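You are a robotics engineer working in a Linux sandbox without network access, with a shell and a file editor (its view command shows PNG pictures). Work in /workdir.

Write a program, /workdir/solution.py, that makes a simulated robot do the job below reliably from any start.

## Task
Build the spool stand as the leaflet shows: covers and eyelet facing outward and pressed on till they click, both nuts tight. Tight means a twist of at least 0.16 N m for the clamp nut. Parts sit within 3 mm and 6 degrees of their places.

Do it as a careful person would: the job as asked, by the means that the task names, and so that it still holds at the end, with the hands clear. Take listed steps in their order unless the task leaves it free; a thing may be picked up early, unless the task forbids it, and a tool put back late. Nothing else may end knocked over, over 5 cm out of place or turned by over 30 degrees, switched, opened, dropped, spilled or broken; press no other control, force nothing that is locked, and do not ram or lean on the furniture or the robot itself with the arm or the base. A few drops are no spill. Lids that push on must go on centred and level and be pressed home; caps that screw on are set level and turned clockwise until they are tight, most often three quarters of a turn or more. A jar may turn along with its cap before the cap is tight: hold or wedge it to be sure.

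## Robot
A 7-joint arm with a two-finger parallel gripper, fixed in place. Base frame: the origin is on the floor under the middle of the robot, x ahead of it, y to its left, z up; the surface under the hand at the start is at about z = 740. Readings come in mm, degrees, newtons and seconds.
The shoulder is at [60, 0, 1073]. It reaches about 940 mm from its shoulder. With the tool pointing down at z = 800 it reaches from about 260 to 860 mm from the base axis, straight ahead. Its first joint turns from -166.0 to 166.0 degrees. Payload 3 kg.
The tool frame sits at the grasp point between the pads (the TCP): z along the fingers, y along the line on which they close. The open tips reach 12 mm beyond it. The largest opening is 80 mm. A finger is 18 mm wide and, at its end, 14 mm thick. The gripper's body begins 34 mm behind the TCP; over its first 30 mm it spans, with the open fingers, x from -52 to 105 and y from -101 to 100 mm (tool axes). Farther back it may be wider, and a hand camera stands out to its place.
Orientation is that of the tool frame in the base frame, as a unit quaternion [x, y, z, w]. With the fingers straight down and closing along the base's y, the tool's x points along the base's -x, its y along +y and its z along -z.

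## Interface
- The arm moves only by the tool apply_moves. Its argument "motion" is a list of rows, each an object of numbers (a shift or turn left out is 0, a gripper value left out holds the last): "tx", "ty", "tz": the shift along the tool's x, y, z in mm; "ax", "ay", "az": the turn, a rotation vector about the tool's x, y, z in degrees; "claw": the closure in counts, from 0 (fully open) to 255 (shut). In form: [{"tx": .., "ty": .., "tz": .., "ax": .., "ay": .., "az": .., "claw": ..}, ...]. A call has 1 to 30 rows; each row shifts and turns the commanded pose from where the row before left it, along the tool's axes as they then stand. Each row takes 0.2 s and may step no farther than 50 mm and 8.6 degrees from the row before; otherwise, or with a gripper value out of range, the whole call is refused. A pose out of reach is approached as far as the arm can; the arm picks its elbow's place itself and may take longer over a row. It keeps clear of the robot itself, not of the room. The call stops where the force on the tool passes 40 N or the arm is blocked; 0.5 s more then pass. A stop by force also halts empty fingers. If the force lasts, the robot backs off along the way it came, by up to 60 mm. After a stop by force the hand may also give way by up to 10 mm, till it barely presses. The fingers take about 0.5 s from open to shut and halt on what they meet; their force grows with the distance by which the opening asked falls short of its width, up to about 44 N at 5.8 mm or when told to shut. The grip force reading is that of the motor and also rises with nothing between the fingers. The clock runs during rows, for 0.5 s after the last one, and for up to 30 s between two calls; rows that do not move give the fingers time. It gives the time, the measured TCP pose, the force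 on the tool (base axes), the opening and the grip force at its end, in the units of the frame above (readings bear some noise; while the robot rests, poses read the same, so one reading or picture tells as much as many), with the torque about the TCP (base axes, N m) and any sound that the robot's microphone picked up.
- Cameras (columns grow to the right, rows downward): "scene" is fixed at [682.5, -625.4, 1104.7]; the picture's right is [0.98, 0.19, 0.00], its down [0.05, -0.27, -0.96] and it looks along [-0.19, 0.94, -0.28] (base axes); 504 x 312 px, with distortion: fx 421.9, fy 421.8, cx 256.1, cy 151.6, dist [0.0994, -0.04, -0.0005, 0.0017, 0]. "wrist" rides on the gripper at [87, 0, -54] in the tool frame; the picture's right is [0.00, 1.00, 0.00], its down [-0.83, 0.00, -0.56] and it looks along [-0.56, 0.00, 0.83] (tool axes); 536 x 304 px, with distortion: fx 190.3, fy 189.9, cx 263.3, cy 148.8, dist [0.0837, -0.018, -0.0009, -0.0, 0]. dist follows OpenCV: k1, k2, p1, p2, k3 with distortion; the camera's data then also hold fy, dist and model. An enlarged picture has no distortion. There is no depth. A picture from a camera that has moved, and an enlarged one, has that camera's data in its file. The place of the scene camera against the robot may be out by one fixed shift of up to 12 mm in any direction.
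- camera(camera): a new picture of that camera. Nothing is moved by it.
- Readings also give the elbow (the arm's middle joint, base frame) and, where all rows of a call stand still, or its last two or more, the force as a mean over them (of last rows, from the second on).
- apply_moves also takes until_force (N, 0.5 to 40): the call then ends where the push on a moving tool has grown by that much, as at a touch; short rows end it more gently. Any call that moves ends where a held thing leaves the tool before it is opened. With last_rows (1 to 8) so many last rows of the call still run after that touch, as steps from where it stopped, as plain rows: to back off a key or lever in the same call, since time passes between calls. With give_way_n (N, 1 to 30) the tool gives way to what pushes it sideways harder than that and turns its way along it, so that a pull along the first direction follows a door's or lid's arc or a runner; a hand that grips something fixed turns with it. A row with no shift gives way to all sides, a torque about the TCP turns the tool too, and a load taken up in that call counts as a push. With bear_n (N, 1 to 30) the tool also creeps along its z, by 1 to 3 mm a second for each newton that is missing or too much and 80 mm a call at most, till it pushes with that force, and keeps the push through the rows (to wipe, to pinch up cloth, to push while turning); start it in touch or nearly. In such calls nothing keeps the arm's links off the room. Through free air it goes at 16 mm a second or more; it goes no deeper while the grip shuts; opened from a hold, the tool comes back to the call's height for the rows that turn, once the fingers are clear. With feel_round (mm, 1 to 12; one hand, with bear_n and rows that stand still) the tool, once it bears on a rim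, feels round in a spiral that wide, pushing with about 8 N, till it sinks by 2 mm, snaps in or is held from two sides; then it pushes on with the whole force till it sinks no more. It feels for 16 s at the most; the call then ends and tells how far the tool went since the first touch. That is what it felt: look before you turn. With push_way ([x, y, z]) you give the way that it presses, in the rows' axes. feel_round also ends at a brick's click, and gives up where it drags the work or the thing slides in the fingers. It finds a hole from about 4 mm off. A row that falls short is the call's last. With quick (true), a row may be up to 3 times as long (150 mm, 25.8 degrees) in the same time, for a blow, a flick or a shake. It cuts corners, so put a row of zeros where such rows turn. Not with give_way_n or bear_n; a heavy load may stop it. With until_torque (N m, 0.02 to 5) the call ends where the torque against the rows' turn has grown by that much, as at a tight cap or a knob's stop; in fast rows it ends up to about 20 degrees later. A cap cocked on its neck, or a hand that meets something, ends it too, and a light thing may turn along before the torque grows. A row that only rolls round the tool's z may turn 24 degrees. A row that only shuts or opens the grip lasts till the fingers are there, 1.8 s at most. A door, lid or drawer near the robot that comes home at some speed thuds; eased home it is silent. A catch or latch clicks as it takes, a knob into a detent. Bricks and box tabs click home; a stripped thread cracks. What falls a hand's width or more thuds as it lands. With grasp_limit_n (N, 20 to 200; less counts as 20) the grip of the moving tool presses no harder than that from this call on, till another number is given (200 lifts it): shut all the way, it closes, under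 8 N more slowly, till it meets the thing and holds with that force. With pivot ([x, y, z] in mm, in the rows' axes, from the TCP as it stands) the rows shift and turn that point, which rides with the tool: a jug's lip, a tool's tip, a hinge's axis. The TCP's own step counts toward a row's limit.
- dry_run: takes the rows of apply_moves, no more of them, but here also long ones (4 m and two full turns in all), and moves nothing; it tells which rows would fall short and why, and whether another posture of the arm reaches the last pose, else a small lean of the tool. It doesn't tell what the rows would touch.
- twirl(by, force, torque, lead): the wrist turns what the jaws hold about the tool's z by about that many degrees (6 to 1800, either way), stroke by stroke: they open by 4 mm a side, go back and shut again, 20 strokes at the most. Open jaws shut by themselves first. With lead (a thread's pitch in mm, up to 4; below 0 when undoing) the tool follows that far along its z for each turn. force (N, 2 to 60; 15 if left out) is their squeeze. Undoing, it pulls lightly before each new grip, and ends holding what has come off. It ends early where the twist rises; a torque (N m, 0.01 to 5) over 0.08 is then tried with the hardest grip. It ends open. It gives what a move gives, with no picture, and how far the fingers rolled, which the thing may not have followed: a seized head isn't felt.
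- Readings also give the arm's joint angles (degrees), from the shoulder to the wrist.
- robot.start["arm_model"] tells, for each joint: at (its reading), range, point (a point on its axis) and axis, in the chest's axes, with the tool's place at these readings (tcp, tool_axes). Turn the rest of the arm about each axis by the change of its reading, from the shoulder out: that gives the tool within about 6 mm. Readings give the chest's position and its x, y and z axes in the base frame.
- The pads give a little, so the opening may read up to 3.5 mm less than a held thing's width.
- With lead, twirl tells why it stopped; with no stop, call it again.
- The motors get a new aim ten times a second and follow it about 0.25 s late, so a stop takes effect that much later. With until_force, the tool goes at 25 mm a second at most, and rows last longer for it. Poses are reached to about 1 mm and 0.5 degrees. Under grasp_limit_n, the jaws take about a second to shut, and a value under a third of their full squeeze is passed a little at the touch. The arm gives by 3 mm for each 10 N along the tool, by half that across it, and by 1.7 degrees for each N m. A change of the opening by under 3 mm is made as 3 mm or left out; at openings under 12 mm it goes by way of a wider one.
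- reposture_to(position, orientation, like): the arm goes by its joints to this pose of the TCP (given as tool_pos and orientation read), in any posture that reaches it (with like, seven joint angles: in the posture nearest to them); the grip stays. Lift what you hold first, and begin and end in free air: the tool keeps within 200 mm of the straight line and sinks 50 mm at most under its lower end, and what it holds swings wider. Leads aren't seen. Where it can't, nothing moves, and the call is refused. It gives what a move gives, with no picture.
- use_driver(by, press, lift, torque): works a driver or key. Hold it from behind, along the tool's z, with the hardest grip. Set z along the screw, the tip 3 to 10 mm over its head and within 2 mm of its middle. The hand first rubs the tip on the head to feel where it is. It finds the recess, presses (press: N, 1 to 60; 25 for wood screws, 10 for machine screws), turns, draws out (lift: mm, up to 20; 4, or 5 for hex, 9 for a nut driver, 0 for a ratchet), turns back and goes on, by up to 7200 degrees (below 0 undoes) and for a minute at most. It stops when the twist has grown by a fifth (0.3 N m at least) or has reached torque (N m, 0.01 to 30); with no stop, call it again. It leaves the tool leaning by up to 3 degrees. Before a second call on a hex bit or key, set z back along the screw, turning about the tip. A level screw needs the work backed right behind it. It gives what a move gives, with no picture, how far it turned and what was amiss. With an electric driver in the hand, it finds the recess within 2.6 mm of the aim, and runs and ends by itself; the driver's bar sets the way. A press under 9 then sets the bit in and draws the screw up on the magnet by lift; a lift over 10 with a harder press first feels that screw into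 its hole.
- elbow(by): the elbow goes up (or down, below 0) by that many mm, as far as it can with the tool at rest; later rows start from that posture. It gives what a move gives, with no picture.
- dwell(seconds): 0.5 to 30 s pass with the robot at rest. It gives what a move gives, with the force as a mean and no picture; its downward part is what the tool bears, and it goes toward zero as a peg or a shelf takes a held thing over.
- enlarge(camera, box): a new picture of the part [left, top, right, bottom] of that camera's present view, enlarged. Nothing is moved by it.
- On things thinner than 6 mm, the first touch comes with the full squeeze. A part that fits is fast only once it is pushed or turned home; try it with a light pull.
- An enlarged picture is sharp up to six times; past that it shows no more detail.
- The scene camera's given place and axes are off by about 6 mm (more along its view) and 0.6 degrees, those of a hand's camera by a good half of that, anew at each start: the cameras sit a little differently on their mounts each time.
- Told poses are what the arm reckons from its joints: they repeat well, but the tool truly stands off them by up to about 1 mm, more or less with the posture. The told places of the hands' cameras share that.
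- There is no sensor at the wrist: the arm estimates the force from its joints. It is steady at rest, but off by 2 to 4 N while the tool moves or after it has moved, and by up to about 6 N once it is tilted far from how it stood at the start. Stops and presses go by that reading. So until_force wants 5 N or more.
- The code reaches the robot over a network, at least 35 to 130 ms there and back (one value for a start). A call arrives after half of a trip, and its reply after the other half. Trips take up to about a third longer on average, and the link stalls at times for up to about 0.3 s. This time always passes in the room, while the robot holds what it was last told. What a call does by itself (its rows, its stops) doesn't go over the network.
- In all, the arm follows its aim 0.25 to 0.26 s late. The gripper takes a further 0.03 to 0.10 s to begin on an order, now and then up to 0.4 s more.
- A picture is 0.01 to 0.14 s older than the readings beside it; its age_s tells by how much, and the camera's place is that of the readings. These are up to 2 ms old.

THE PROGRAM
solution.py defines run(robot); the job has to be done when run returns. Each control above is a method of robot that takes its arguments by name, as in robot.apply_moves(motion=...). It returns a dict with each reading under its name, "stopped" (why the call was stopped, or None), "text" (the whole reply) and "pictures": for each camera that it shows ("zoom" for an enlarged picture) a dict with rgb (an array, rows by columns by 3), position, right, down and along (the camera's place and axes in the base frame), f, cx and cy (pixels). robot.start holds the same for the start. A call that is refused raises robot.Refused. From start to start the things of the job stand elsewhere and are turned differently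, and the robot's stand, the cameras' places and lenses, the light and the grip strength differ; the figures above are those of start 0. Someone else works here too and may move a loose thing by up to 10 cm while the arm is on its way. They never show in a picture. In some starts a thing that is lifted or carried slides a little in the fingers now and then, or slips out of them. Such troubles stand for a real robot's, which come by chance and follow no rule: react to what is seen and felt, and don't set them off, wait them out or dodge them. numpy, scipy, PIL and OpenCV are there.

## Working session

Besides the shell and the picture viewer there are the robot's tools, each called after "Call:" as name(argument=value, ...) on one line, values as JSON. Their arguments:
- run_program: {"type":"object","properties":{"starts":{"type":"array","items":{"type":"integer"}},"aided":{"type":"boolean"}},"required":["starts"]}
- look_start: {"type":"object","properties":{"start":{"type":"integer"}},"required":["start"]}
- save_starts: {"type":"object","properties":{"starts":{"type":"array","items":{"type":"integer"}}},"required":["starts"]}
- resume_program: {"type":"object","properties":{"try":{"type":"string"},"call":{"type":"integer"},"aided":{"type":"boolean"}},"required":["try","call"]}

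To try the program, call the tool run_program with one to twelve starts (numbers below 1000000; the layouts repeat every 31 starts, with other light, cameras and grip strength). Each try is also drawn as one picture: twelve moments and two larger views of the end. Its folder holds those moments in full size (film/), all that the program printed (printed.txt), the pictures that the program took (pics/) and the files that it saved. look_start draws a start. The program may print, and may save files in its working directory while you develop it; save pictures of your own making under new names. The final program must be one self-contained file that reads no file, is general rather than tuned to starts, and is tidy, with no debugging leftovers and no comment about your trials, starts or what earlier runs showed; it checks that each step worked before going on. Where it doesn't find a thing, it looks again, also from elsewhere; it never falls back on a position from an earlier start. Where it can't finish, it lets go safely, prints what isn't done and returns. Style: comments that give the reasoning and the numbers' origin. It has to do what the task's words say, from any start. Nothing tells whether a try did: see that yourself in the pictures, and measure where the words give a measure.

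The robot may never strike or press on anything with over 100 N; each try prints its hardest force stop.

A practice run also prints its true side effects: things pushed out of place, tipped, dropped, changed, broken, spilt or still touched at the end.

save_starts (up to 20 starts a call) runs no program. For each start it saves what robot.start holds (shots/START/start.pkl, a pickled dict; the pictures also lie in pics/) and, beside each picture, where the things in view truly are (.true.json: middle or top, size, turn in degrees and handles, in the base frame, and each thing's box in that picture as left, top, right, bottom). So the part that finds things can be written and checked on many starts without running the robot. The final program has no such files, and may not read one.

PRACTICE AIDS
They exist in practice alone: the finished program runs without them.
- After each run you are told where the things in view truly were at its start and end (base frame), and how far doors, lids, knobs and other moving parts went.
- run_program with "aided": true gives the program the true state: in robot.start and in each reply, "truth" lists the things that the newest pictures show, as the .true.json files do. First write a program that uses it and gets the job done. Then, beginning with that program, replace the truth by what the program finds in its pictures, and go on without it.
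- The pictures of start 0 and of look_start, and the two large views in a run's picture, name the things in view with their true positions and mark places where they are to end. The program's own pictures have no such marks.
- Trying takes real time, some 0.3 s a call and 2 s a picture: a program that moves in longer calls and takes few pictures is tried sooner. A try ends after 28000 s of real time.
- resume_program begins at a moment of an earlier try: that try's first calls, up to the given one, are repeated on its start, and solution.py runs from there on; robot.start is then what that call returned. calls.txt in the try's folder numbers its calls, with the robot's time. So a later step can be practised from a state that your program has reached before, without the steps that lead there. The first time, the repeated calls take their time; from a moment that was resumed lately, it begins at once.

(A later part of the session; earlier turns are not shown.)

```bash
cd /workdir/dev; cat a_geom.py b_shapes.py c_view.py
```

```text
import collections
import contextlib
import functools
import itertools

import cv2
import numpy as np
from scipy import ndimage
from scipy.spatial import ConvexHull
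from scipy.spatial.transform import Rotation

X, Y, Z = np.eye(3)


# ---------------------------------------------------------------- geometry
# A pose is a 4 x 4 matrix; lengths are in mm and angles in degrees.

def unit(v):
    v = np.asarray(v, float)
    return v / np.linalg.norm(v, axis=-1, keepdims=True)


def turn(axis, degrees):
    return Rotation.from_rotvec(np.asarray(axis, float) * degrees, degrees=True).as_matrix()


def pose(R=None, p=(0, 0, 0)):
    T = np.eye(4)
    if R is not None:
        T[:3, :3] = R
    T[:3, 3] = p
    return T


def axes(x=None, y=None, z=None):
    """The rotation that has the two given axes."""
    x = np.cross(y, z) if x is None else x
    y = np.cross(z, x) if y is None else y
    return np.column_stack([unit(x), unit(y), unit(np.cross(x, y))])


def inverse(T):
    return pose(T[:3, :3].T, -T[:3, :3].T @ T[:3, 3])


def apply(T, points):
    return np.asarray(points, float) @ T[:3, :3].T + T[:3, 3]


def shifted(T, by):
    return pose(T[:3, :3], T[:3, 3] + by)


def turned(T, R, about):
    return pose(R @ T[:3, :3], about + R @ (T[:3, 3] - about))


def rotation_vector(R):
    return Rotation.from_matrix(R).as_rotvec(degrees=True)


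def swing(A, B):
    """The angle that turns one pose into the other."""
    return np.linalg.norm(rotation_vector(A[:3, :3] @ B[:3, :3].T))


def angle_between(a, b):
    return np.degrees(np.arccos(np.clip(unit(a) @ unit(b), -1, 1)))


def heading(v):
    return np.degrees(np.arctan2(v[1], v[0]))


def level(v):
    return unit([v[0], v[1], 0])


def wrap(degrees):
    return (degrees + 180) % 360 - 180


def box(x, y, z):
    return np.array(list(itertools.product(x, y, z)), float)


def prism(outline, z):
    return np.array([(x, y, h) for x, y in outline for h in z], float)


def circle(centre, radius, count):
    a = (np.arange(count) + 0.5) * 2 * np.pi / count
    return np.asarray(centre, float) + radius * np.column_stack([np.cos(a), np.sin(a), 0 * a])


class Shape:
    """A rigid thing made of convex blocks and of rods along its own z.

    blocks: corner lists. rods: (x, y, radius, z0, z1). rings: (x, y, radius, z), further
    circles that show on a face, such as the mouths of holes. The shape knows its true edges
    (for fitting it to pictures) and its solid (for hidden lines and for clearances).
    """

    def __init__(self, blocks=(), rods=(), rings=(), step=2.0, skip=None):
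        self.rods = list(rods)
        self.corners = list(blocks) + [
            np.vstack([circle((x, y, z), r, 16) for z in (z0, z1)]) for x, y, r, z0, z1 in rods]
        hulls = [ConvexHull(c) for c in self.corners]
        faces = [np.unique(h.equations.round(6), axis=0) for h in hulls]
        self.planes = np.vstack(faces)
        self.first = np.cumsum([0] + [len(f) for f in faces[:-1]])
        points, along = [], []
        for hull in hulls[:len(blocks)]:
            for a, b in self._creases(hull):
                n = max(1, round(np.linalg.norm(b - a) / step))
                points += [a + (b - a) * (k + 0.5) / n for k in range(n)]
                along += [unit(b - a)] * n
        rims = [(x, y, r, z) for x, y, r, z0, z1 in rods for z in (z0, z1)]
        points, along = self._with_circles(points, along, rims, step)
        keep = self._on_edge(points, along)
        self.points, self.along = self._with_circles(points[keep], along[keep], rings, step)
        if skip:
            keep = ~skip(self.points)
            self.points, self.along = self.points[keep], self.along[keep]
        self.step = step
        self.hull = np.vstack(self.corners)
        self.middle = (self.hull.min(0) + self.hull.max(0)) / 2
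        self.radius = np.linalg.norm(self.hull - self.middle, axis=1).max()

    @staticmethod
    def _creases(hull):
        for i, (tri, others) in enumerate(zip(hull.simplices, hull.neighbors)):
            for k, j in enumerate(others):
                if j > i and hull.equations[i, :3] @ hull.equations[j, :3] < 0.9:
                    yield hull.points[np.delete(tri, k)]

    @staticmethod
    def _with_circles(points, along, circles, step):
        points, along = list(points), list(along)
        for x, y, r, z in circles:
            ring = circle((0, 0, 0), 1, max(16, round(2 * np.pi * r / step)))
            points += list(ring * r + (x, y, z))
            along += list(np.cross(Z, ring))
        return np.array(points), np.array(along)

    def _on_edge(self, points, along):
        """Drops the seams where two blocks join flush, and edges that are buried."""
        u = unit(np.cross(along, (0.31, 0.57, 0.76)))
        v = np.cross(along, u)
        ring = circle((0, 0, 0), 0.45, 24)
        inside = sum((self.distance(points + a * u + b * v) < 0).astype(int) for a, b, _ in ring)
        return (abs(inside - 12) > 1) & (inside < 21)

    def distance(self, points):
        """Distance to the solid (a little short off corners); below 0 inside it."""
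        d = points @ self.planes[:, :3].T + self.planes[:, 3]
        return np.maximum.reduceat(d, self.first, axis=1).min(1)

    def hides(self, eye, points, grow=-0.12):
        """Which of the points the solid hides from the eye (all in the shape's own frame)."""
        start = points @ self.planes[:, :3].T + self.planes[:, 3] - grow
        rate = (eye - points) @ self.planes[:, :3].T
        rate[abs(rate) < 1e-9] = 1e-9
        t = -start / rate
        enter = np.maximum.reduceat(np.where(rate < 0, t, 0), self.first, axis=1)
        leave = np.minimum.reduceat(np.where(rate > 0, t, 1), self.first, axis=1)
        return (np.maximum(enter, 0) < np.minimum(leave, 1)).any(1)

    def edges(self, eye):
        """Points on the edges and outlines that the eye sees, with their directions."""
        points, along = [self.points], [self.along]
        for x, y, r, z0, z1 in self.rods:
            to_eye = eye[:2] - (x, y)
            far = np.linalg.norm(to_eye)
            n = round((z1 - z0) / self.step)
            if far > 2 * r and n > 1:
                z = z0 + (z1 - z0) * (np.arange(n) + 0.5) / n
                for side in (-1, 1):
                    a = np.arctan2(to_eye[1], to_eye[0]) + side * np.arccos(r / far)
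                    points.append(np.outer(z, Z) + (x + r * np.cos(a), y + r * np.sin(a), 0))
                    along.append(np.tile(Z, (n, 1)))
        points, along = np.vstack(points), np.vstack(along)
        seen = ~self.hides(eye, points)
        return points[seen], along[seen]
from a_geom import *  # build:drop


# ---------------------------------------------------------------- the things
# All sizes were measured by fitting these models to enlarged pictures (to about 0.2 mm).
# A part's own frame is that of the part lying face up: x along it, z out of its face, and y
# the way that points up once it is built in.

def mirrored(blocks):
    return list(blocks) + [b * (-1, 1, 1) for b in blocks]


def side_plate(y, thick):
    """The outline that rails and covers share: two lobes, and a notch for the bar between."""
    z = (0, thick)
    slope = [(8.6, y + 13.2), (30.2, y + 13.2), (30.2, y + 33.4), (8.6, y + 20.4)]
    return mirrored([box((30.2, 57), (y, y + 35.3), z), prism(slope, z)]) + [
        box((-30.2, 30.2), (y, y + 13.2), z)]


def socket(x, y, a, b):
    """A pocket of 2a by 2b on the base: walls of 4 mm, with a 1.2 mm chamfer at the mouth."""
    wall = [(0, 8), (4, 8), (4, 20), (1.2, 20), (0, 18.8)]
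    return [np.array([(x + (i * (a + d)), y + j * (b + d), z) for d, z in wall for i, j in side])
            for side in (((1, 1), (1, -1)), ((-1, 1), (-1, -1)),
                         ((1, 1), (-1, 1)), ((1, -1), (-1, -1)))]


def rounded(a, b, r):
    return [(i * (a - r + r * np.cos(t)), j * (b - r + r * np.sin(t)))
            for i in (-1, 1) for j in (-1, 1) for t in np.linspace(0, np.pi / 2, 6)]


TABLE = 740    # the task's figure
PIN_X, PIN_Y, PIN_TIP = 42, 33.9, 18    # the rail's pins
SLOT_X, POST_X, SOCKET_Y = 28.35, 68, -82.1
PLATE, SHOULDER, STUD_TOP = 8, 34.3, 54.4    # heights on the base
BOARD_THICK, FIXTURE = 8, 9    # a board, and the tallest rest on it

BASE = Shape(
    [prism(rounded(85, 100, 12), (0, PLATE))] + socket(SLOT_X, 0, 7.3, 30.4)
    + socket(-SLOT_X, 0, 7.3, 30.4) + socket(0, SOCKET_Y, 8.4, 5.4),
    [(s * POST_X, 0, *rod) for s in (-1, 1)
     for rod in ((6.05, PLATE, SHOULDER), (2.9, SHOULDER, STUD_TOP - 0.4))], step=3)
SOCKET = Shape(socket(0, SOCKET_Y, 8.4, 5.4))
RAIL = Shape(
    side_plate(12.4, 4.8) + [box((-30, 30), (0.2, 12.1), (0, 13.9)),
                             box((-28, 28), (12.1, 23.9), (0, 13.3))],
    [(s * PIN_X, PIN_Y, 3.85, 4.8, PIN_TIP - 1) for s in (-1, 1)],
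    [(s * PIN_X, PIN_Y, 2.9, PIN_TIP) for s in (-1, 1)])
COVER = Shape(side_plate(0, 5), [(s * PIN_X, 21.5, 7.95, 5, 7.5) for s in (-1, 1)],
              [(s * PIN_X, 21.5, 4.6, 0) for s in (-1, 1)])
COVER_HOLES = Shape(side_plate(0, 5), rings=[(s * PIN_X, 21.5, 4.6, 0) for s in (-1, 1)], step=1,
                    skip=lambda p: np.hypot(abs(p[:, 0]) - PIN_X, p[:, 1] - 21.5) > 5)
# Only its ends show where the bar is lengthwise, so its long edges are mostly left out.
BAR = Shape([box((-79, 79), (-7.9, 7.9), (0, 8))],
            rings=[(s * POST_X, 0, 3.6, z) for s in (-1, 1) for z in (0, 8)], step=1,
            skip=lambda p: (abs(p[:, 0]) < 63) & (abs(p[:, 0]) % 7 > 1))
GUIDE = Shape([box((-8, 8), (0.3, 12), (0.1, 10)), box((-10.9, 10.9), (12, 36), (0.1, 10))],
              [(0, 45, 11.9, 0.1, 9.85)], [(0, 45, 6.2, 10), (0, 45, 2, 0)], step=1.3)
GUIDE_MOUTH = Shape([box((-10.9, 10.9), (12, 57), (0.1, 9.9))], rings=[(0, 45, 6.2, 10)], step=1,
                    skip=lambda p: p[:, 2] < 9.95)
EYELET = Shape(rods=[(0, 0, 4.9, 0.3, 7.1), (0, 0, 7.93, 7.1, 15.8)],
               rings=[(0, 0, 3.46, 16)], step=1)
NUT = Shape(rods=[(0, 0, 7, 0, 3), (0, 0, 11.75, 3, 13)],
            rings=[(0, 0, 3.3, z) for z in (0, 13)], step=1)
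NUT_HOLE = Shape(rods=[(0, 0, 11.75, 0.1, 12.9)], rings=[(0, 0, 3.3, z) for z in (0, 13)], step=0.7,
                 skip=lambda p: np.hypot(p[:, 0], p[:, 1]) > 4)
BEARING = Shape(rods=[(0, 0, 11, 0.25, 6.75)],
                rings=[(0, 0, r, z) for r in (9.26, 5.72) for z in (0, 7)], step=1)
BOARD = Shape([box((-130, 130), (-150, 150), (0, BOARD_THICK))], step=8)
LEAFLET = Shape([np.array([(x, y + d, z) for x in (-210, 210) for y, z in ((0, 0), (135, 265))
                           for d in (0, 2)])], step=8)

# The hand in the tool frame: the figures of the data sheet, filled in from pictures of it.
TIP, PAD, FINGER = 12.4, 8.75, 14.7    # beyond the TCP; half the pad's width; the tip's thickness
PAD_OUTLINE = (PAD - 2.5, TIP), (PAD, TIP - 2.5), (PAD, -5.5)


def finger_blocks(opening):
    w = opening / 2
    tip = [(s * x, w + y, z) for x, z in PAD_OUTLINE for s in (-1, 1) for y in (0, FINGER)]
    shank = [(s * x, w + y, z) for s in (-1, 1) for x, y, z in (
        (PAD, 8, -5.5), (PAD, FINGER, -5.5), (10, 26, -22.5), (10.5, 26, -34), (10.5, 11, -34))]
    return [np.array(b) * (1, s, 1) for b in (tip, shank) for s in (-1, 1)]


@functools.lru_cache(None)
def fingers(opening):
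    return Shape(finger_blocks(opening), step=4)


# Body, the box at its back, the camera, and the flange and wrist above them. The box and the
# camera are drawn 23 mm too tall, which covers the hand's straight way in and out of a grasp.
HAND = Shape([
    np.vstack([box((-x, x), (-y, y), (z,)) for x, y, z in (
        (18, 96, -34), (22, 102, -42), (31, 102, -110))]),
    box((-52, -28), (-16, 16), (-105, -44.5)),
    np.array([(x, y, z) for y in (-15, 15)
              for x, z in ((76, -63), (96, -50), (110, -71), (110, -94), (28, -118), (28, -95))]),
    box((-55, 55), (-100, 100), (-170, -110)), box((-55, 55), (-55, 55), (-280, -170))], step=11)
HAND_POINTS = box(range(-32, 97, 16), range(-96, 97, 16), range(-99, -34, 16))
HAND_POINTS = np.vstack([HAND.points, *HAND.corners, HAND_POINTS[HAND.distance(HAND_POINTS) < 0]])
from a_geom import *  # build:drop


# ---------------------------------------------------------------- pictures

class View:
    """A picture without distortion. mount: the camera's true pose in its told frame."""

    def __init__(self, picture, mount=np.eye(4)):
        self.rgb = picture["rgb"]
        self.f = picture["f"]
        self.centre = np.array([picture["cx"], picture["cy"]])
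        R = np.column_stack([picture["right"], picture["down"], picture["along"]])
        self.told = pose(Rotation.from_matrix(R).as_matrix(), picture["position"])
        self.pose = self.told @ mount
        self.size = np.array(self.rgb.shape[1::-1])
        # The logarithm lifts the edges of black parts to the level of those of bright ones.
        # A shadow then changes all colours alike, so changes of tint are made to count more.
        tone = cv2.GaussianBlur(np.log(self.rgb.astype(np.float32) + 25) * 90, (0, 0), 0.8)
        grey = tone.mean(2, keepdims=True)
        self.tone = grey + 2.5 * (tone - grey)
        self.screens = []
        self.open = np.ones(self.rgb.shape[:2], np.uint8)

    def add_screen(self, shape, T, grow):
        """Notes a thing that stands in front of whatever is looked for."""
        self.screens.append((shape, T, grow))
        for corners in shape.corners:
            outline = cv2.convexHull(self.project(apply(T, corners)).round().astype(np.int32))
            cv2.fillConvexPoly(self.open, outline, 0)
            width = 2 * grow * self.scale(apply(T, corners).mean(0))
            cv2.polylines(self.open, [outline], True, 0, int(np.clip(width, 1, 60)))

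    def scale(self, point):
        return self.f / max(apply(inverse(self.pose), point)[2], 1)

    @property
    def eye(self):
        return self.pose[:3, 3]

    def project(self, points):
        local = apply(inverse(self.pose), points)
        return self.centre + self.f * local[..., :2] / np.maximum(local[..., 2:], 1)

    def inside(self, pixels, border=0):
        return ((pixels >= border) & (pixels <= self.size - 1 - border)).all(-1)

    def on_plane(self, pixels, z):
        rays = np.insert((np.asarray(pixels, float) - self.centre) / self.f, 2, 1, axis=-1)
        rays = rays @ self.pose[:3, :3].T
        return self.eye + rays * (z - self.eye[2]) / rays[..., 2:]

    def sample(self, image, pixels):
        pixels = pixels.astype(np.float32)
        return cv2.remap(image, pixels[..., 0], pixels[..., 1], cv2.INTER_LINEAR,
                         borderMode=cv2.BORDER_REPLICATE)

    def visible_edges(self, shape, T, screens=()):
        """The shape's edge points that should show, and the edges' normals in the picture."""
        local, along = shape.edges(apply(inverse(T), self.eye))
        points = apply(T, local)
        pixels = self.project(points)
        run = self.project(apply(T, local + 0.1 * along)) - pixels
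        scale = self.f / np.linalg.norm(points - self.eye, axis=1)
        keep = self.inside(pixels, 3) & (np.linalg.norm(run, axis=1) > 0.03 * scale)
        for other, place, grow in list(screens) + self.screens:
            if keep.any():
                back = inverse(place)
                keep[keep] = ~other.hides(apply(back, self.eye), apply(back, points[keep]), grow)
        return local[keep], pixels[keep], unit(run[keep]) @ np.array([[0, 1], [-1, 0]])

    def find_edges(self, pixels, normals, reach):
        """For each point, the offset along its normal to the likeliest edge, and its contrast."""
        n = int(np.ceil(reach)) + 2
        steps = np.arange(-n, n + 1)
        line = pixels[:, None] + steps[:, None] * normals[:, None]
        aside = 1.5 * normals[:, None, ::-1] * (1, -1)
        profile = sum(self.sample(self.tone, line + k * aside) for k in (-1, 0, 1)) / 3
        slope = np.linalg.norm(profile[:, 2:] - profile[:, :-2], axis=2) / 2
        before, here, after = slope[:, :-2], slope[:, 1:-1], slope[:, 2:]
        peak = (here >= before) & (here > after)
        offset = steps[2:-2] + 0.5 * (before - after) / np.minimum(before - 2 * here + after, -1e-6)
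        merit = peak * here / (here + 12) * np.exp(-(np.where(peak, offset, 0) / reach) ** 2)
        best = np.arange(len(pixels)), merit.argmax(1)
        return np.where(peak, offset, 0)[best], (here * peak)[best]

    def edge_field(self, blur):
        """Per pixel: twice the edges' direction as a vector of up to 1, and 1 where it is seen."""
        gx, gy = (cv2.Sobel(self.tone, cv2.CV_32F, k, 1 - k) / 8 for k in (1, 0))
        xx, yy, xy = (gx * gx).sum(2), (gy * gy).sum(2), (gx * gy).sum(2)
        field = np.dstack([yy - xx, -2 * xy]) / (xx + yy + 40)[..., None] * self.open[..., None]
        return np.dstack([cv2.GaussianBlur(field, (0, 0), blur), self.open]).astype(np.float32)

    def gradient(self, points, normals):
        """How far each point's image moves along its normal as the point moves (px per mm)."""
        local = apply(inverse(self.pose), points)
        depth = local[:, 2:]
        back = -(normals * local[:, :2]).sum(1, keepdims=True) / depth
        return (self.f / depth * np.hstack([normals, back])) @ self.pose[:3, :3].T


def scan(shape, rests, shifts, views, step, toll=0):
    """Tries each of the poses rests at each of the shifts, which lie step apart and cost toll.

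    Returns the best place for each pose, those first whose edges the views bear out best.
    """
    fields = [v.edge_field(max(1, 0.5 * step * v.scale(rests[0][:3, 3]))) for v in views]
    found = []
    for T in rests:
        total, seen, count = np.zeros(len(shifts)), np.zeros(len(shifts)), 0
        for view, field in zip(views, fields):
            local, along = shape.edges(apply(inverse(T), view.eye - shifts.mean(0)))
            some = np.linspace(0, len(local) - 1, min(len(local), 90)).astype(int)
            points = apply(T, local[some]) + shifts[:, None]
            pixels = view.project(points)
            run = unit(view.project(points + along[some] @ T[:3, :3].T) - pixels + 1e-9)
            twice = np.dstack([run[..., 0] ** 2 - run[..., 1] ** 2, 2 * run[..., 0] * run[..., 1]])
            here = view.sample(field, pixels) * view.inside(pixels)[..., None]
            total += (here[..., :2] * twice).sum((1, 2))
            seen += here[..., 2].sum(1)
            count += len(some)
        score = total / (seen + 0.2 * count) - toll
        found.append((score.max(), shifted(T, shifts[score.argmax()])))
    return [T for _, T in sorted(found, key=lambda f: -f[0])]


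def grid(reach, step, R=np.eye(3)):
    """Level shifts, out to reach along the x and y of R."""
    x, y = (np.arange(-(r // step), r // step + 1) * step for r in np.broadcast_to(reach, 2))
    return box(x, y, (0,)) @ R.T


def fit(shape, start, views, sigma, reaches=(3, 2, 1.2, 0.7, 0.5), screens=(), frame=np.eye(3)):
    """Moves the shape from start until its edges lie on those in the views.

    sigma: how far start may be off (mm along, then degrees about, the axes of frame).
    reaches: how far edges are sought in each round (mm).
    Returns the pose and the share of the edges that were found where the pose puts them.
    """
    both = np.kron(np.eye(2), frame)
    prior = both @ np.diag((np.asarray(sigma, float) * np.repeat([1, np.pi / 180], 3)) ** -2) @ both.T
    T, moved = start, np.zeros(6)
    for reach in reaches:
        centre = apply(T, shape.middle)
        normal, pull = prior.copy(), -prior @ moved
        for view in views:
            points, slope, miss, weight, _ = measure(view, shape, T, reach, screens)
            # In any picture all edges may seem 0.12 mm too far out or in, which isn't depth.
            swell = (slope * (points - centre)).sum(1, keepdims=True) / shape.radius
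            rows = np.hstack([slope, np.cross(points - centre, slope), miss[:, None], swell])
            sums = rows.T @ (rows * weight[:, None])
            sums -= np.outer(sums[7], sums[7]) / (sums[7, 7] + 0.12 ** -2)
            normal += sums[:6, :6]
            pull += sums[:6, 6]
        step = np.linalg.solve(normal, pull)
        moved += step
        T = shifted(turned(T, Rotation.from_rotvec(step[3:]).as_matrix(), centre), step[:3])
    return T, match(shape, T, views, screens)


def measure(view, shape, T, reach, screens=()):
    """Edge points, how their misses change with position, the misses (mm), weights and hits."""
    local, pixels, normals = view.visible_edges(shape, T, screens)
    points = apply(T, local)
    if len(points) < 6:
        return points[:0], points[:0], np.zeros(0), np.zeros(0), np.zeros(0, bool)
    scale = view.f / np.median(apply(inverse(view.pose), points)[:, 2])
    width = max(2.0, reach * scale)
    offset, contrast = view.find_edges(pixels, normals, width)
    # Neighbouring points share the model's errors, so each counts as good to 0.4 mm only.
    error = max(0.4, 0.7 / scale)
    weight = (contrast > 2.5) * contrast / (contrast + 8) / (1 + (offset / (0.35 * width)) ** 2)
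    hits = (contrast > 2.5) & (abs(offset) < max(0.9, 0.3 * scale))
    return points, view.gradient(points, normals) / scale, offset / scale, weight / error ** 2, hits


def match(shape, T, views, screens=()):
    hits = np.concatenate([measure(v, shape, T, 0.5, screens)[4] for v in views])
    return hits.mean() if len(hits) >= 20 else 0.0
```

```bash
cd /workdir/dev; cat d_arm.py e_find.py
```

```text
from b_shapes import *  # build:drop


# ---------------------------------------------------------------- the arm

DOWN = np.diag([-1.0, 1, -1])


class Setback(Exception):
    """A move didn't go as planned; the step looks again and begins anew."""


def upright(yaw):
    """The tool pointing down, its camera looking out toward the heading yaw."""
    return turn(Z, yaw) @ DOWN


def lean_and_yaw(R):
    """Splits an orientation into a lean from the vertical (rotation vector) and a yaw."""
    axis = np.cross(-Z, R[:, 2])
    lean = axis * angle_between(-Z, R[:, 2]) / max(np.linalg.norm(axis), 1e-9)
    return lean, heading(-(turn(lean, -1) @ R)[:, 0])


def signed_angle(a, b, about):
    return np.degrees(np.arctan2((np.cross(a, b) * about).sum(-1), (a * b).sum(-1)))


class Reach:
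    """How the arm stands, elbow up, at many tool poses at once; sizes from its told model."""

    def __init__(self, start):
        model = start["arm_model"]
        chest = pose(np.array(start["chest axes"]).T, start["chest position"])
        points, hinges = apply(chest, model["point"]), unit(model["axis"]) @ chest[:3, :3].T
        tool = chest @ pose(np.array(model["tool_axes"]).T, model["tcp"])
        self.shoulder, elbow, wrist = points[1], points[3], points[5]
        self.upper, self.fore = (np.linalg.norm(elbow - p) for p in (self.shoulder, wrist))
        self.crank = np.radians(angle_between(wrist - elbow, hinges[4]))
        self.length = (tool[:3, 3] - wrist) @ tool[:3, 2]
        self.offset = np.linalg.norm(np.cross(tool[:3, 3] - wrist, tool[:3, 2]))
        # The last joint's angle is counted from the middle of its range.
        self.roll_middle, self.roll_limit = np.mean(model["range"][6]), np.ptp(model["range"][6]) / 2
        self.roll_zero = (model["at"][6] - self.roll_middle
                          - signed_angle(hinges[5], tool[:3, 1], tool[:3, 2]))

    def posture(self, poses):
        """The length that the arm has to spare, and the angles of the wrist's three joints."""
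        z, y = poses[:, :3, 2], poses[:, :3, 1]
        hub = poses[:, :3, 3] - self.length * z - self.shoulder
        forearm = unit(hub * (1, 1, 0))
        for _ in range(6):
            hinge = unit(np.cross(forearm, z) + 1e-9)
            wrist = hub - self.offset * np.cross(z, hinge)
            far, out = np.linalg.norm(wrist, axis=1), unit(wrist * (1, 1, 0))
            corner = (far ** 2 + self.fore ** 2 - self.upper ** 2) / (2 * far * self.fore)
            slope = np.arcsin(wrist[:, 2] / far) - np.arccos(np.clip(corner, -1, 1)) - self.crank
            forearm = unit(forearm + 2 * (out * np.cos(slope)[:, None] + np.outer(np.sin(slope), Z)))
        return (self.upper + self.fore - far, signed_angle(np.cross(Z, out), hinge, forearm),
                signed_angle(forearm, z, hinge), wrap(self.roll_zero + signed_angle(hinge, y, z)))

    def strain(self, poses):
        """0 for easy poses, 1 at a limit: arm straight or folded, wrist straight or wound up."""
        spare, twist, bend, roll = self.posture(np.reshape(poses, (-1, 4, 4)))
        return np.max([1 - (spare - 4) / 60, 1 - (spare - 4) / 15, (spare - 330) / 70,
                       (abs(twist) - 50) / 50, 1 - (bend - 14) / 20,
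                       1 - (self.roll_limit - 12 - abs(roll)) / 25, 0 * spare], axis=0)


class Arm:
    """Moves the tool and keeps its newest readings."""

    def __init__(self, robot):
        self.robot = robot
        self.reach = Reach(robot.start)
        self.clicks = 0
        self.read(robot.start)

    def read(self, reply):
        self.reply = reply
        self.pose = pose(Rotation.from_quat(reply["orientation"]).as_matrix(), reply["tool_pos"])
        self.force = np.array(reply["ft_force"])
        self.torque = np.array(reply["wrist_torque"])
        self.joints = np.array(reply["joint angles"])
        self.opening = reply["opening"]
        self.clicks += any(word in str(reply.get("heard")) for word in ("snap", "click"))
        NOTE(reply)  # build:dev
        return not reply["stopped"]

    @property
    def place(self):
        return self.pose[:3, 3]

    def send(self, rows, **options):
        for i in range(0, len(rows), 30):
            if not self.read(self.robot.apply_moves(motion=rows[i:i + 30], **options)):
                return False
        return True

    def follow(self, poses, step=45.0, opening=None, still=0, **options):
        """Goes through the poses in straight legs; False where the move was stopped.

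        The rows are steps from the measured pose, so they also make up for its last error.
        """
        rows, here = [], self.pose
        for goal in poses:
            shift = goal[:3, 3] - here[:3, 3]
            spin = rotation_vector(here[:3, :3].T @ goal[:3, :3])
            n = max(1, int(np.ceil(max(np.linalg.norm(shift) / step, np.linalg.norm(spin) / 8.3))))
            for k in range(n):
                local = (here[:3, :3] @ turn(spin, k / n)).T @ shift
                rows.append(dict(zip(("tx", "ty", "tz", "ax", "ay", "az"),
                                     map(float, np.r_[local, spin] / n))))
            here = goal
        if opening is not None:
            rows[0]["claw"] = self.counts(opening)
        return self.send(rows + [{"tz": 0}] * still, **options)

    def nudge(self, by, **options):
        """Shifts the commanded pose, whatever the tool lags behind it."""
        return self.follow([shifted(self.pose, by)], **options)

    def settle(self, goal, within=0.3):
        """Works off the up to 1 mm by which the joints' friction leaves the tool short.

        Full corrections only swing it from side to side, so each is a part of the error.
        """
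        for share in (0.8, 0.6, 0.6, 0.5, 0.5, 0.5):
            shift = goal[:3, 3] - self.place
            spin = rotation_vector(goal[:3, :3] @ self.pose[:3, :3].T)
            if np.linalg.norm(shift) < within and np.linalg.norm(spin) < within:
                break
            self.follow([pose(turn(spin, share) @ self.pose[:3, :3], self.place + share * shift)])

    @staticmethod
    def counts(opening):
        return int(np.clip(round(255 * (1 - opening / 80)), 0, 255))

    def jaws(self, opening, **options):
        self.send([{"claw": self.counts(opening)}], **options)
        return self.opening

    def sweep(self, start, goal, bow=0):
        """Poses from start to goal that turn the wrist the way round that its last joint allows.

        bow: how far the way curves in toward the robot.
        """
        (lean0, yaw0), (lean1, yaw1) = (lean_and_yaw(T[:3, :3]) for T in (start, goal))
        rolls = self.reach.posture(np.array([start, goal]))[3]
        now = self.joints[6] - self.reach.roll_middle
        rolls[0] = now + wrap(rolls[0] - now)
        a, b = (T[:3, 3] - self.reach.shoulder for T in (start, goal))
        needed = wrap(heading(b) - heading(a)) - (rolls[1] - rolls[0])
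        spin = needed + wrap(yaw1 - yaw0 - needed)
        n = int(np.ceil(max((np.linalg.norm(b - a) + 3 * bow) / 40, 0.5,
                            np.hypot(spin, np.linalg.norm(lean1 - lean0)) / 7.9)))
        return [pose(turn(lean0 + (lean1 - lean0) * t, 1) @ upright(yaw0 + spin * t),
                     start[:3, 3] + (b - a) * t - level(a + b) * bow * np.sin(np.pi * t) ** 0.5)
                for t in np.arange(1, n + 1) / (n + 1e-9)]
def NOTE(r): pass  # build:drop
from b_shapes import *  # build:drop
from c_view import *  # build:drop
from z_dev import LOG, TRACE  # build:drop


# ---------------------------------------------------------------- finding things

LEVEL = (8, 8, 1e-3, 1e-3, 1e-3, 4)    # the freedom of a thing that stands flat on the table

# Hue, saturation and brightness after the table has been made a neutral grey of 1.
COLOURS = {
    "wood": ((28, 0.28, 0.3), (42, 0.6, 3)),
    "cloth": ((158, 0.3, 0.08), (205, 1, 3)),
    "rail": ((250, 0.3, 0.15), (290, 1, 3)),
    "guide": ((108, 0.25, 0.12), (153, 1, 3)),
    "bar": ((43, 0.55, 0.4), (62, 1, 3)),
    "eyelet": ((4, 0.55, 0.24), (27, 1, 3)),
    "bearing": ((210, 0.27, 0.08), (243, 1, 3))}


def table_colour(views):
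    """The commonest tint among the brighter half of the pixels."""
    pixels = np.vstack([v.rgb[::3, ::3].reshape(-1, 3) for v in views]) + 1.0
    pixels = pixels[pixels.sum(1) > np.median(pixels.sum(1))]
    tint = np.log(pixels[:, ::2] / pixels[:, 1:2])
    counts, edges, _ = np.histogram2d(*tint.T, bins=80, range=[(-0.4, 0.4)] * 2)
    peak = np.unravel_index(ndimage.gaussian_filter(counts, 2).argmax(), counts.shape)
    return np.median(pixels[np.linalg.norm(tint - edges[list(peak)], axis=1) < 0.04], axis=0)


def colour_mask(view, name, grey):
    smooth = cv2.GaussianBlur(view.rgb, (0, 0), 0.8)
    rgb = (smooth / grey).astype(np.float32)
    hsv = cv2.cvtColor(rgb, cv2.COLOR_RGB2HSV)
    # White, black and steel depend on the lamp, so they are judged against 50 mm round about.
    size = int(np.clip(50 * view.scale(view.on_plane(view.size / 2, TABLE)), 9, 250))
    around = np.ones((size, size), np.uint8)
    if name in COLOURS:
        # In the dark, grain alone makes for some saturation.
        mask = (cv2.inRange(hsv, *COLOURS[name]) > 0) & (hsv[..., 1] * hsv[..., 2] > 0.05)
    elif name == "cover":
        mask = (rgb > 1.13 * cv2.morphologyEx(rgb, cv2.MORPH_OPEN, around)).all(2)
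        mask &= (hsv[..., 1] < 0.17) & (hsv[..., 2] > 0.85)
    elif name == "nut":
        mask = rgb[..., 0] < 0.68 * cv2.morphologyEx(rgb[..., 0], cv2.MORPH_CLOSE, around)
        mask &= hsv[..., 1] < 0.33
    else:
        change = np.log((smooth + 12.0) / (cv2.medianBlur(smooth, size | 1) + 12.0))
        mask = (np.ptp(change, axis=2) > 0.2) | (abs(change.mean(2)) > 0.22)
    return (mask & (view.open > 0)).astype(np.uint8)


def blobs(views, name, grey, height, short, long):
    """Middles of the patches of a colour whose sides lie in these ranges, the best seen first."""
    fill = {"bearing": 0.1, "steel": 0.55}.get(name, 0.4)
    found = []
    for view in views:
        mask = colour_mask(view, name, grey)
        if name == "bearing":
            # Seen from aslant, the ring of its seal breaks up.
            size = int(np.clip(5 * view.scale(view.on_plane(view.size / 2, TABLE)), 1, 25))
            mask = cv2.morphologyEx(mask, cv2.MORPH_CLOSE, np.ones((size | 1,) * 2, np.uint8))
        outlines = cv2.findContours(mask, cv2.RETR_EXTERNAL, cv2.CHAIN_APPROX_NONE)[0]
        clear = cv2.erode(view.open, np.ones((7, 7), np.uint8), borderValue=0)
        for pixels in (o[:, 0] for o in outlines if len(o) > 12):
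            ground = view.on_plane(pixels, height)[:, :2].astype(np.float32)
            middle, sides, _ = cv2.minAreaRect(ground)
            if (short[0] < min(sides) < short[1] and long[0] < max(sides) < long[1]
                    and cv2.contourArea(ground) > fill * np.prod(sides)):
                middle = np.r_[middle, height]
                whole = clear[pixels[:, 1], pixels[:, 0]].all()
                steep = unit(view.eye - middle)[2]
                found.append((whole + steep * min(view.scale(middle), 2) / 2, middle, view))
    return [f[1:] for f in sorted(found, key=lambda f: -f[0])]


def seeing(views, point, radius):
    """The views that take in a place, those first that have it nearest their middle."""
    views = [v for v in views if v.inside(v.project(point), -0.5 * radius * v.scale(point))]
    return sorted(views, key=lambda v: np.linalg.norm(v.project(point) - v.size / 2))


def best_fit(shape, starts, views, sigma, reaches, screens=(), frame=np.eye(3)):
    fits = [fit(shape, T, views, sigma, reaches, screens, frame) for T in starts]
    return max(fits, key=lambda f: f[1])


def find_boards(views, grey):
    boards = []
    for middle, _ in blobs(views, "wood", grey, TABLE + BOARD_THICK, (170, 330), (200, 370)):
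        if all(np.linalg.norm(middle - T[:3, 3]) > 150 for T in boards):
            near = seeing(views, middle, 200)
            rests = [pose(turn(Z, a), (*middle[:2], TABLE)) for a in range(0, 180, 4)]
            starts = scan(BOARD, rests, grid(64, 8), near[:2], 8)[:2]
            T, quality = best_fit(BOARD, starts, near, LEVEL, (12, 8, 5, 3))
            LOG('board', T[:3, 3].round(), round(quality, 2))  # build:dev
            if quality > 0.3:
                boards.append(T)
    return boards


def find_base(views, near, screens=()):
    rests = [pose(turn(Z, a), (*near[:2], TABLE)) for a in range(0, 360, 5)]
    views = seeing(views, near, 100)
    starts = scan(BASE, rests, grid(126, 7), views[:1], 7)[:3]
    T, quality = best_fit(BASE, starts, views, LEVEL, (8, 6, 4, 3, 2), screens)
    return base_way_round(T, views), quality


def base_way_round(T, views):
    """Only the guide's socket tells the base's two ends apart."""
    return max((T, T @ pose(turn(Z, 180))), key=lambda P: match(SOCKET, P, views, [(BASE, P, -0.1)]))


def find_leaflet(views, near, facing):
    rests = [pose(turn(Z, facing + a), (*near[:2], TABLE)) for a in range(-24, 25, 2)]
    starts = scan(LEAFLET, rests, grid((160, 88), 8, turn(Z, facing)), views, 8)[:3]
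    return best_fit(LEAFLET, starts, views, LEVEL, (10, 7, 5, 3))


def rough_mount(views, base):
    """The camera's shift on its mount and the base's pose, near enough for calibrate.

    The base has too many parallel edges to be followed from afar, so each view is searched on
    its own. In each the base seems displaced by the mount's shift, turned as the camera is.
    """
    rests = [base @ pose(turn(Z, a)) for a in (-3, -1.5, 0, 1.5, 3)]
    shifts = box(range(-18, 19, 2), range(-18, 19, 2), range(-9, 10, 3))
    fits = [best_fit(BASE, scan(BASE, rests, shifts, [view], 2)[:3], [view], (3, 3, 4, 0.3, 0.3, 2),
                     (3, 2, 1.5, 1, 0.7)) for view in views]
    # The unknowns are the shift and the base's x and y; a poor fit counts for little.
    rows, values = [np.eye(3, 5) / 3.5], [np.zeros(3)]
    for view, (T, quality) in zip(views, fits):
        rows.append(np.hstack([-view.told[:3, :3], np.eye(3, 2)]) * 4 * quality ** 4)
        values.append((T[:3, 3] - TABLE * Z) * 4 * quality ** 4)
    found = np.linalg.lstsq(np.vstack(rows), np.concatenate(values), rcond=None)[0]
    yaw = heading(sum(T[:3, 0] * quality ** 4 for T, quality in fits))
    LOG('rough', [round(q, 2) for _, q in fits], found.round(1))  # build:dev
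    return pose(p=found[:3]), pose(turn(Z, yaw), (*found[3:], TABLE))


def calibrate(views, things, mount):
    """The hand camera's true pose on its mount, from level things seen from several sides.

    things: [shape, pose] pairs; their places and headings are corrected along with it.
    """
    count = 6 + 3 * len(things)
    # The task's figures for the mount's error, 3.5 mm and 0.35 degrees, hold it loosely.
    prior = np.r_[np.repeat([3.5, np.radians(0.35)], 3), np.tile([20, 20, 0.2], len(things))] ** -2
    for reach in (3, 2, 1.5, 1, 0.7, 0.7):
        normal, pull = np.diag(prior), np.zeros(count)
        pull[:6] = -prior[:6] * np.r_[mount[:3, 3], np.radians(rotation_vector(mount[:3, :3]))]
        for view in views:
            view.pose = view.told @ mount
            for i, (shape, T) in enumerate(things):
                points, slope, miss, weight, _ = measure(view, shape, T, reach)
                rows = np.zeros((len(miss), count))
                rows[:, :3] = -slope @ view.pose[:3, :3]
                rows[:, 3:6] = -np.cross(points - view.eye, slope) @ view.pose[:3, :3]
                rows[:, 6 + 3 * i:8 + 3 * i] = slope[:, :2]
                rows[:, 8 + 3 * i] = np.cross(points - T[:3, 3], slope)[:, 2]
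                normal += rows.T @ (rows * weight[:, None])
                pull += rows.T @ (weight * miss)
        step = np.linalg.solve(normal, pull)
        mount = mount @ pose(turn(np.degrees(step[3:6]), 1), step[:3])
        for thing, (x, y, a) in zip(things, step[6:].reshape(-1, 3)):
            thing[1] = shifted(thing[1] @ pose(turn(Z, np.degrees(a))), (x, y, 0))
    for view in views:
        view.pose = view.told @ mount
    return mount


def silhouette(view, shape, T):
    drawn = np.zeros_like(view.open)
    for corners in shape.corners:
        outline = cv2.convexHull(view.project(apply(T, corners)).round().astype(np.int32))
        cv2.fillConvexPoly(drawn, outline, 1)
    return drawn & view.open


def colour_share(kind, T, view, grey):
    """How well the part's outline and the patch of its colour cover each other, up to 1."""
    drawn, mask = silhouette(view, kind.shape, T), colour_mask(view, kind.name, grey)
    around = cv2.dilate(drawn, np.ones((3, 3), np.uint8),
                        iterations=int(np.clip(4 * view.scale(T[:3, 3]), 1, 50)))
    share = (mask & drawn).sum() / max(1, ((mask & around) | drawn).sum())
    if kind.name == "bearing":
        # Only its seals are blue, and from the side they don't show.
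        return np.clip(share / 0.15, 0.6 * (abs(unit(view.eye - T[:3, 3]) @ T[:3, 2]) < 0.35), 1)
    return min(1, share / 0.65)


def levelled(kind, T, within):
    """T, set truly level if it is that near to one of the part's ways of resting."""
    T = kind.twins(T)[0]
    for up in kind.ups:
        top = T[:3, :3] @ up
        if 1e-6 < angle_between(top, Z) < within:
            R = turn(unit(np.cross(top, Z)), angle_between(top, Z))
            return turned(T, R, apply(T, kind.shape.middle))
    return T


def is_level(kind, T):
    return any(angle_between(kind.twins(T)[0][:3, :3] @ up, Z) < 0.3 for up in kind.ups)


def right_way_round(kind, T, view, screens=()):
    """T, turned over if the holes that only one face has tell so, where that face is well seen.

    The rims' match is over 0.55 where they are, and under 0.35 on the blank face.
    """
    if kind.holes:
        holes, middle = kind.holes
        centre = holes.points.mean(0)
        facing = unit(view.eye - apply(T, centre)) @ T[:3, 2] * np.sign(centre[2] - middle)
        poses = T, T @ turned(np.eye(4), turn(Y, 180), middle * Z)
        showing, blank = poses if facing > 0 else poses[::-1]
        if abs(facing) > 0.45 and len(view.visible_edges(holes, showing, screens)[0]) >= 25:
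            share = match(holes, showing, [view], screens)
            return showing if share > 0.55 else blank if share < 0.25 else T
    return T


def fit_resting(kind, T, views, screens=(), span=5, rise=1.5):
    """Follows a part that lies within span of T, and within rise of its height.

    It is taken as level unless a tilt fits better. A part that is known to be level at that
    height has to fit badly before a tilt is even tried.
    """
    shape, centre = kind.shape, apply(T, kind.shape.middle)
    yaws = [0] if kind.round and abs(T[2, 2]) > 0.7 else np.arange(-2, 3) * min(4, 80 / shape.radius)
    T = scan(shape, [turned(T, turn(Z, a), centre) for a in yaws], grid(span, span / 8),
             views[:1], span / 8)[0]
    flat, centre, reaches = levelled(kind, T, 25), apply(T, shape.middle), (2, 1.5, 1, 0.7, 0.5)
    best = fit(shape, flat, views, (2, 2, rise, 0.02, 0.02, 2), reaches, screens)
    length = level(max(T[:3, :3].T, key=lambda axis: -abs(axis[2])))
    doubtful = 0.55 if rise < 1 and is_level(kind, T) else 0.85
    for below, tilts in ((doubtful, (-6, 6)), (0.55, (-30, -17, 17, 30))):
        if best[1] < below:
            starts = [T] + [turned(flat, turn(axis, a), centre)
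                            for axis in (length, np.cross(Z, length)) for a in tilts]
            tilted = best_fit(shape, starts, views, (2, 2, 2, 2, 2, 2), (3,) + reaches, screens)
            if tilted[1] > best[1] + (0.15 if kind.round or kind.rest or tilts[0] < -6 else 0.07):
                best = tilted
    return kind.twins(best[0])[0], best[1]


def bed(kind, T, view, ground, screens=()):
    """Slides a fitted part along the line of sight till it lies on the ground or on its rest.

    A picture gives the distance to about 2 mm only. Where that spoils the fit, the part lies
    on something else and is left as it was. Returns the pose and its match.
    """
    points = apply(T, kind.shape.points)
    gap = (points[:, 2] - ground(points)).min()
    floor = kind.rest * (abs(T[2, 2]) > 0.95 and gap > 0.35 * kind.rest)
    ray = view.eye - apply(T, kind.shape.middle)
    lean = 0.05 if is_level(kind, T) else 1
    bedded, quality = fit(kind.shape, shifted(T, ray / ray[2] * (floor - gap)), [view],
                          (1, 1, 0.05, lean, lean, 1), (1, 0.7, 0.5), screens)
    free = match(kind.shape, T, [view], screens) - 0.12
    return (bedded, quality) if quality > free or gap < -2 else (T, free)


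def recognise(kind, seed, view, others, grey, ground, screens=()):
    """The pose that best explains a patch of the part's colour, and how well it does.

    view: an enlarged picture of it. others: pictures from elsewhere, which fix its height.
    ground: gives the height of what lies under points.
    """
    shape = kind.shape
    step = np.clip(shape.radius / 14, 1.2, 3)
    best = None, 0
    for up in kind.ups:
        yaws = [0] if kind.round and abs(up[2]) > 0.9 else range(0, 360, 6 if step > 2.5 else 10)
        rests = [kind.resting(up, a, np.r_[seed[:2], ground([seed]) + 2]) for a in yaws]
        # The patch's middle was taken at a guessed height, so it is off along the line of sight.
        ray = view.eye - seed
        rests = [shifted(T, np.r_[ray[:2] / ray[2] * (apply(T, shape.middle) - seed)[2], 0])
                 for T in rests]
        starts = scan(shape, rests, grid(4 + 0.3 * shape.radius, step), [view], step)
        rivals = [T for T in starts if angle_between(T[:3, 0], starts[0][:3, 0]) > 40]
        for T in starts[:1] + rivals[:1]:
            T = fit(shape, T, [view] + others, (3, 3, 3, 0.02, 0.02, 4), (4, 3, 2, 1.5), screens)[0]
            if colour_share(kind, T, view, grey) > 0.6:
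                T = fit_resting(kind, T, [view] + others, screens, 3)[0]
            T, merit = bed(kind, right_way_round(kind, T, view, screens), view, ground, screens)
            merit *= colour_share(kind, T, view, grey)
            # Any straight edge would do for a white part that is mostly out of the picture.
            pixels = view.project(apply(T, shape.points))
            in_sight = (view.inside(pixels) * view.sample(view.open, pixels[None])[0]).mean()
            merit *= in_sight ** (0.7 if kind.name in COLOURS else 2)
            # The eyelet's rest, a black ring, differs from a nut mainly by its wider hole.
            if shape is NUT and abs(T[2, 2]) > 0.7:
                merit *= min(1, 0.5 + match(NUT_HOLE, T, [view], screens))
            merit += 0.07 * (T[2, 2] > 0.9)
            if merit > best[1]:
                best = T, merit
    return best


def in_fingers(shape, expected, tool, view):
    """The pose of a held part, and its match.

    Between flat pads it mostly slides and turns along them, but a knock may also cock it.
    The farther a pose is from the one expected, the better it has to fit.
    """
    frame, pads = tool[:3, :3], apply(tool, 5 * Z)

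    def slid(turns, reach):
        rests = [turned(expected, turn(frame[:, 1], a), pads) for a in turns]
        shifts = grid((reach, 9), 0.75, frame[:, [0, 2, 1]])
        # A slide along the line of sight hardly shows, so it is taken to have been downward.
        toll = 0.11 / reach * np.linalg.norm(shifts * (1, 1, 0.3), axis=1)
        return best_fit(shape, scan(shape, rests, shifts, [view], 0.75, toll)[:3], [view],
                        (1, 0.3, 1, 0.5, 2, 0.3), (1.5, 1, 0.7, 0.5), frame=frame)

    def cocked():
        starts = [shifted(turned(expected, turn(frame @ spin, 1), pads), down * frame[:, 2])
                  for spin in box((-4, 0, 4), (-8, 0, 8), (-3, 0, 3)) for down in (0, 3)]
        return best_fit(shape, starts, [view], (1, 0.7, 1, 1.5, 2, 1.5), (2.5, 1.5, 1, 0.7, 0.5),
                        frame=frame)

    T, quality = fit(shape, expected, [view], (0.5, 0.25, 0.5, 0.3, 1, 0.3), (1.2, 0.8, 0.5, 0.5),
                     frame=frame)
    for below, margin, search in (
            (0.9, 0.1, lambda: slid(range(-12, 13, 3), 9)), (0.8, 0.15, cocked),
            (0.6, 0.15, lambda: slid(range(-90, 91, 4), max(9, 0.25 * shape.radius)))):
        if quality < below:
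            other, better = search()
            apart = view.project(apply(T, shape.points)) - view.project(apply(other, shape.points))
            apart = np.linalg.norm(apart, axis=1).mean() / view.scale(pads)
            LOG('  inspect', below, round(quality, 2), round(better, 2), round(apart, 1), [(((apply(P, shape.middle) - apply(expected, shape.middle)) @ frame).round(1), (rotation_vector(P[:3, :3] @ expected[:3, :3].T) @ frame).round(1)) for P in (T, other)])  # build:dev
            if better > max(quality + margin, 0.55) and apart > (0.5 if quality < 0.7 else 1):
                T, quality = other, better
    return T, quality
```

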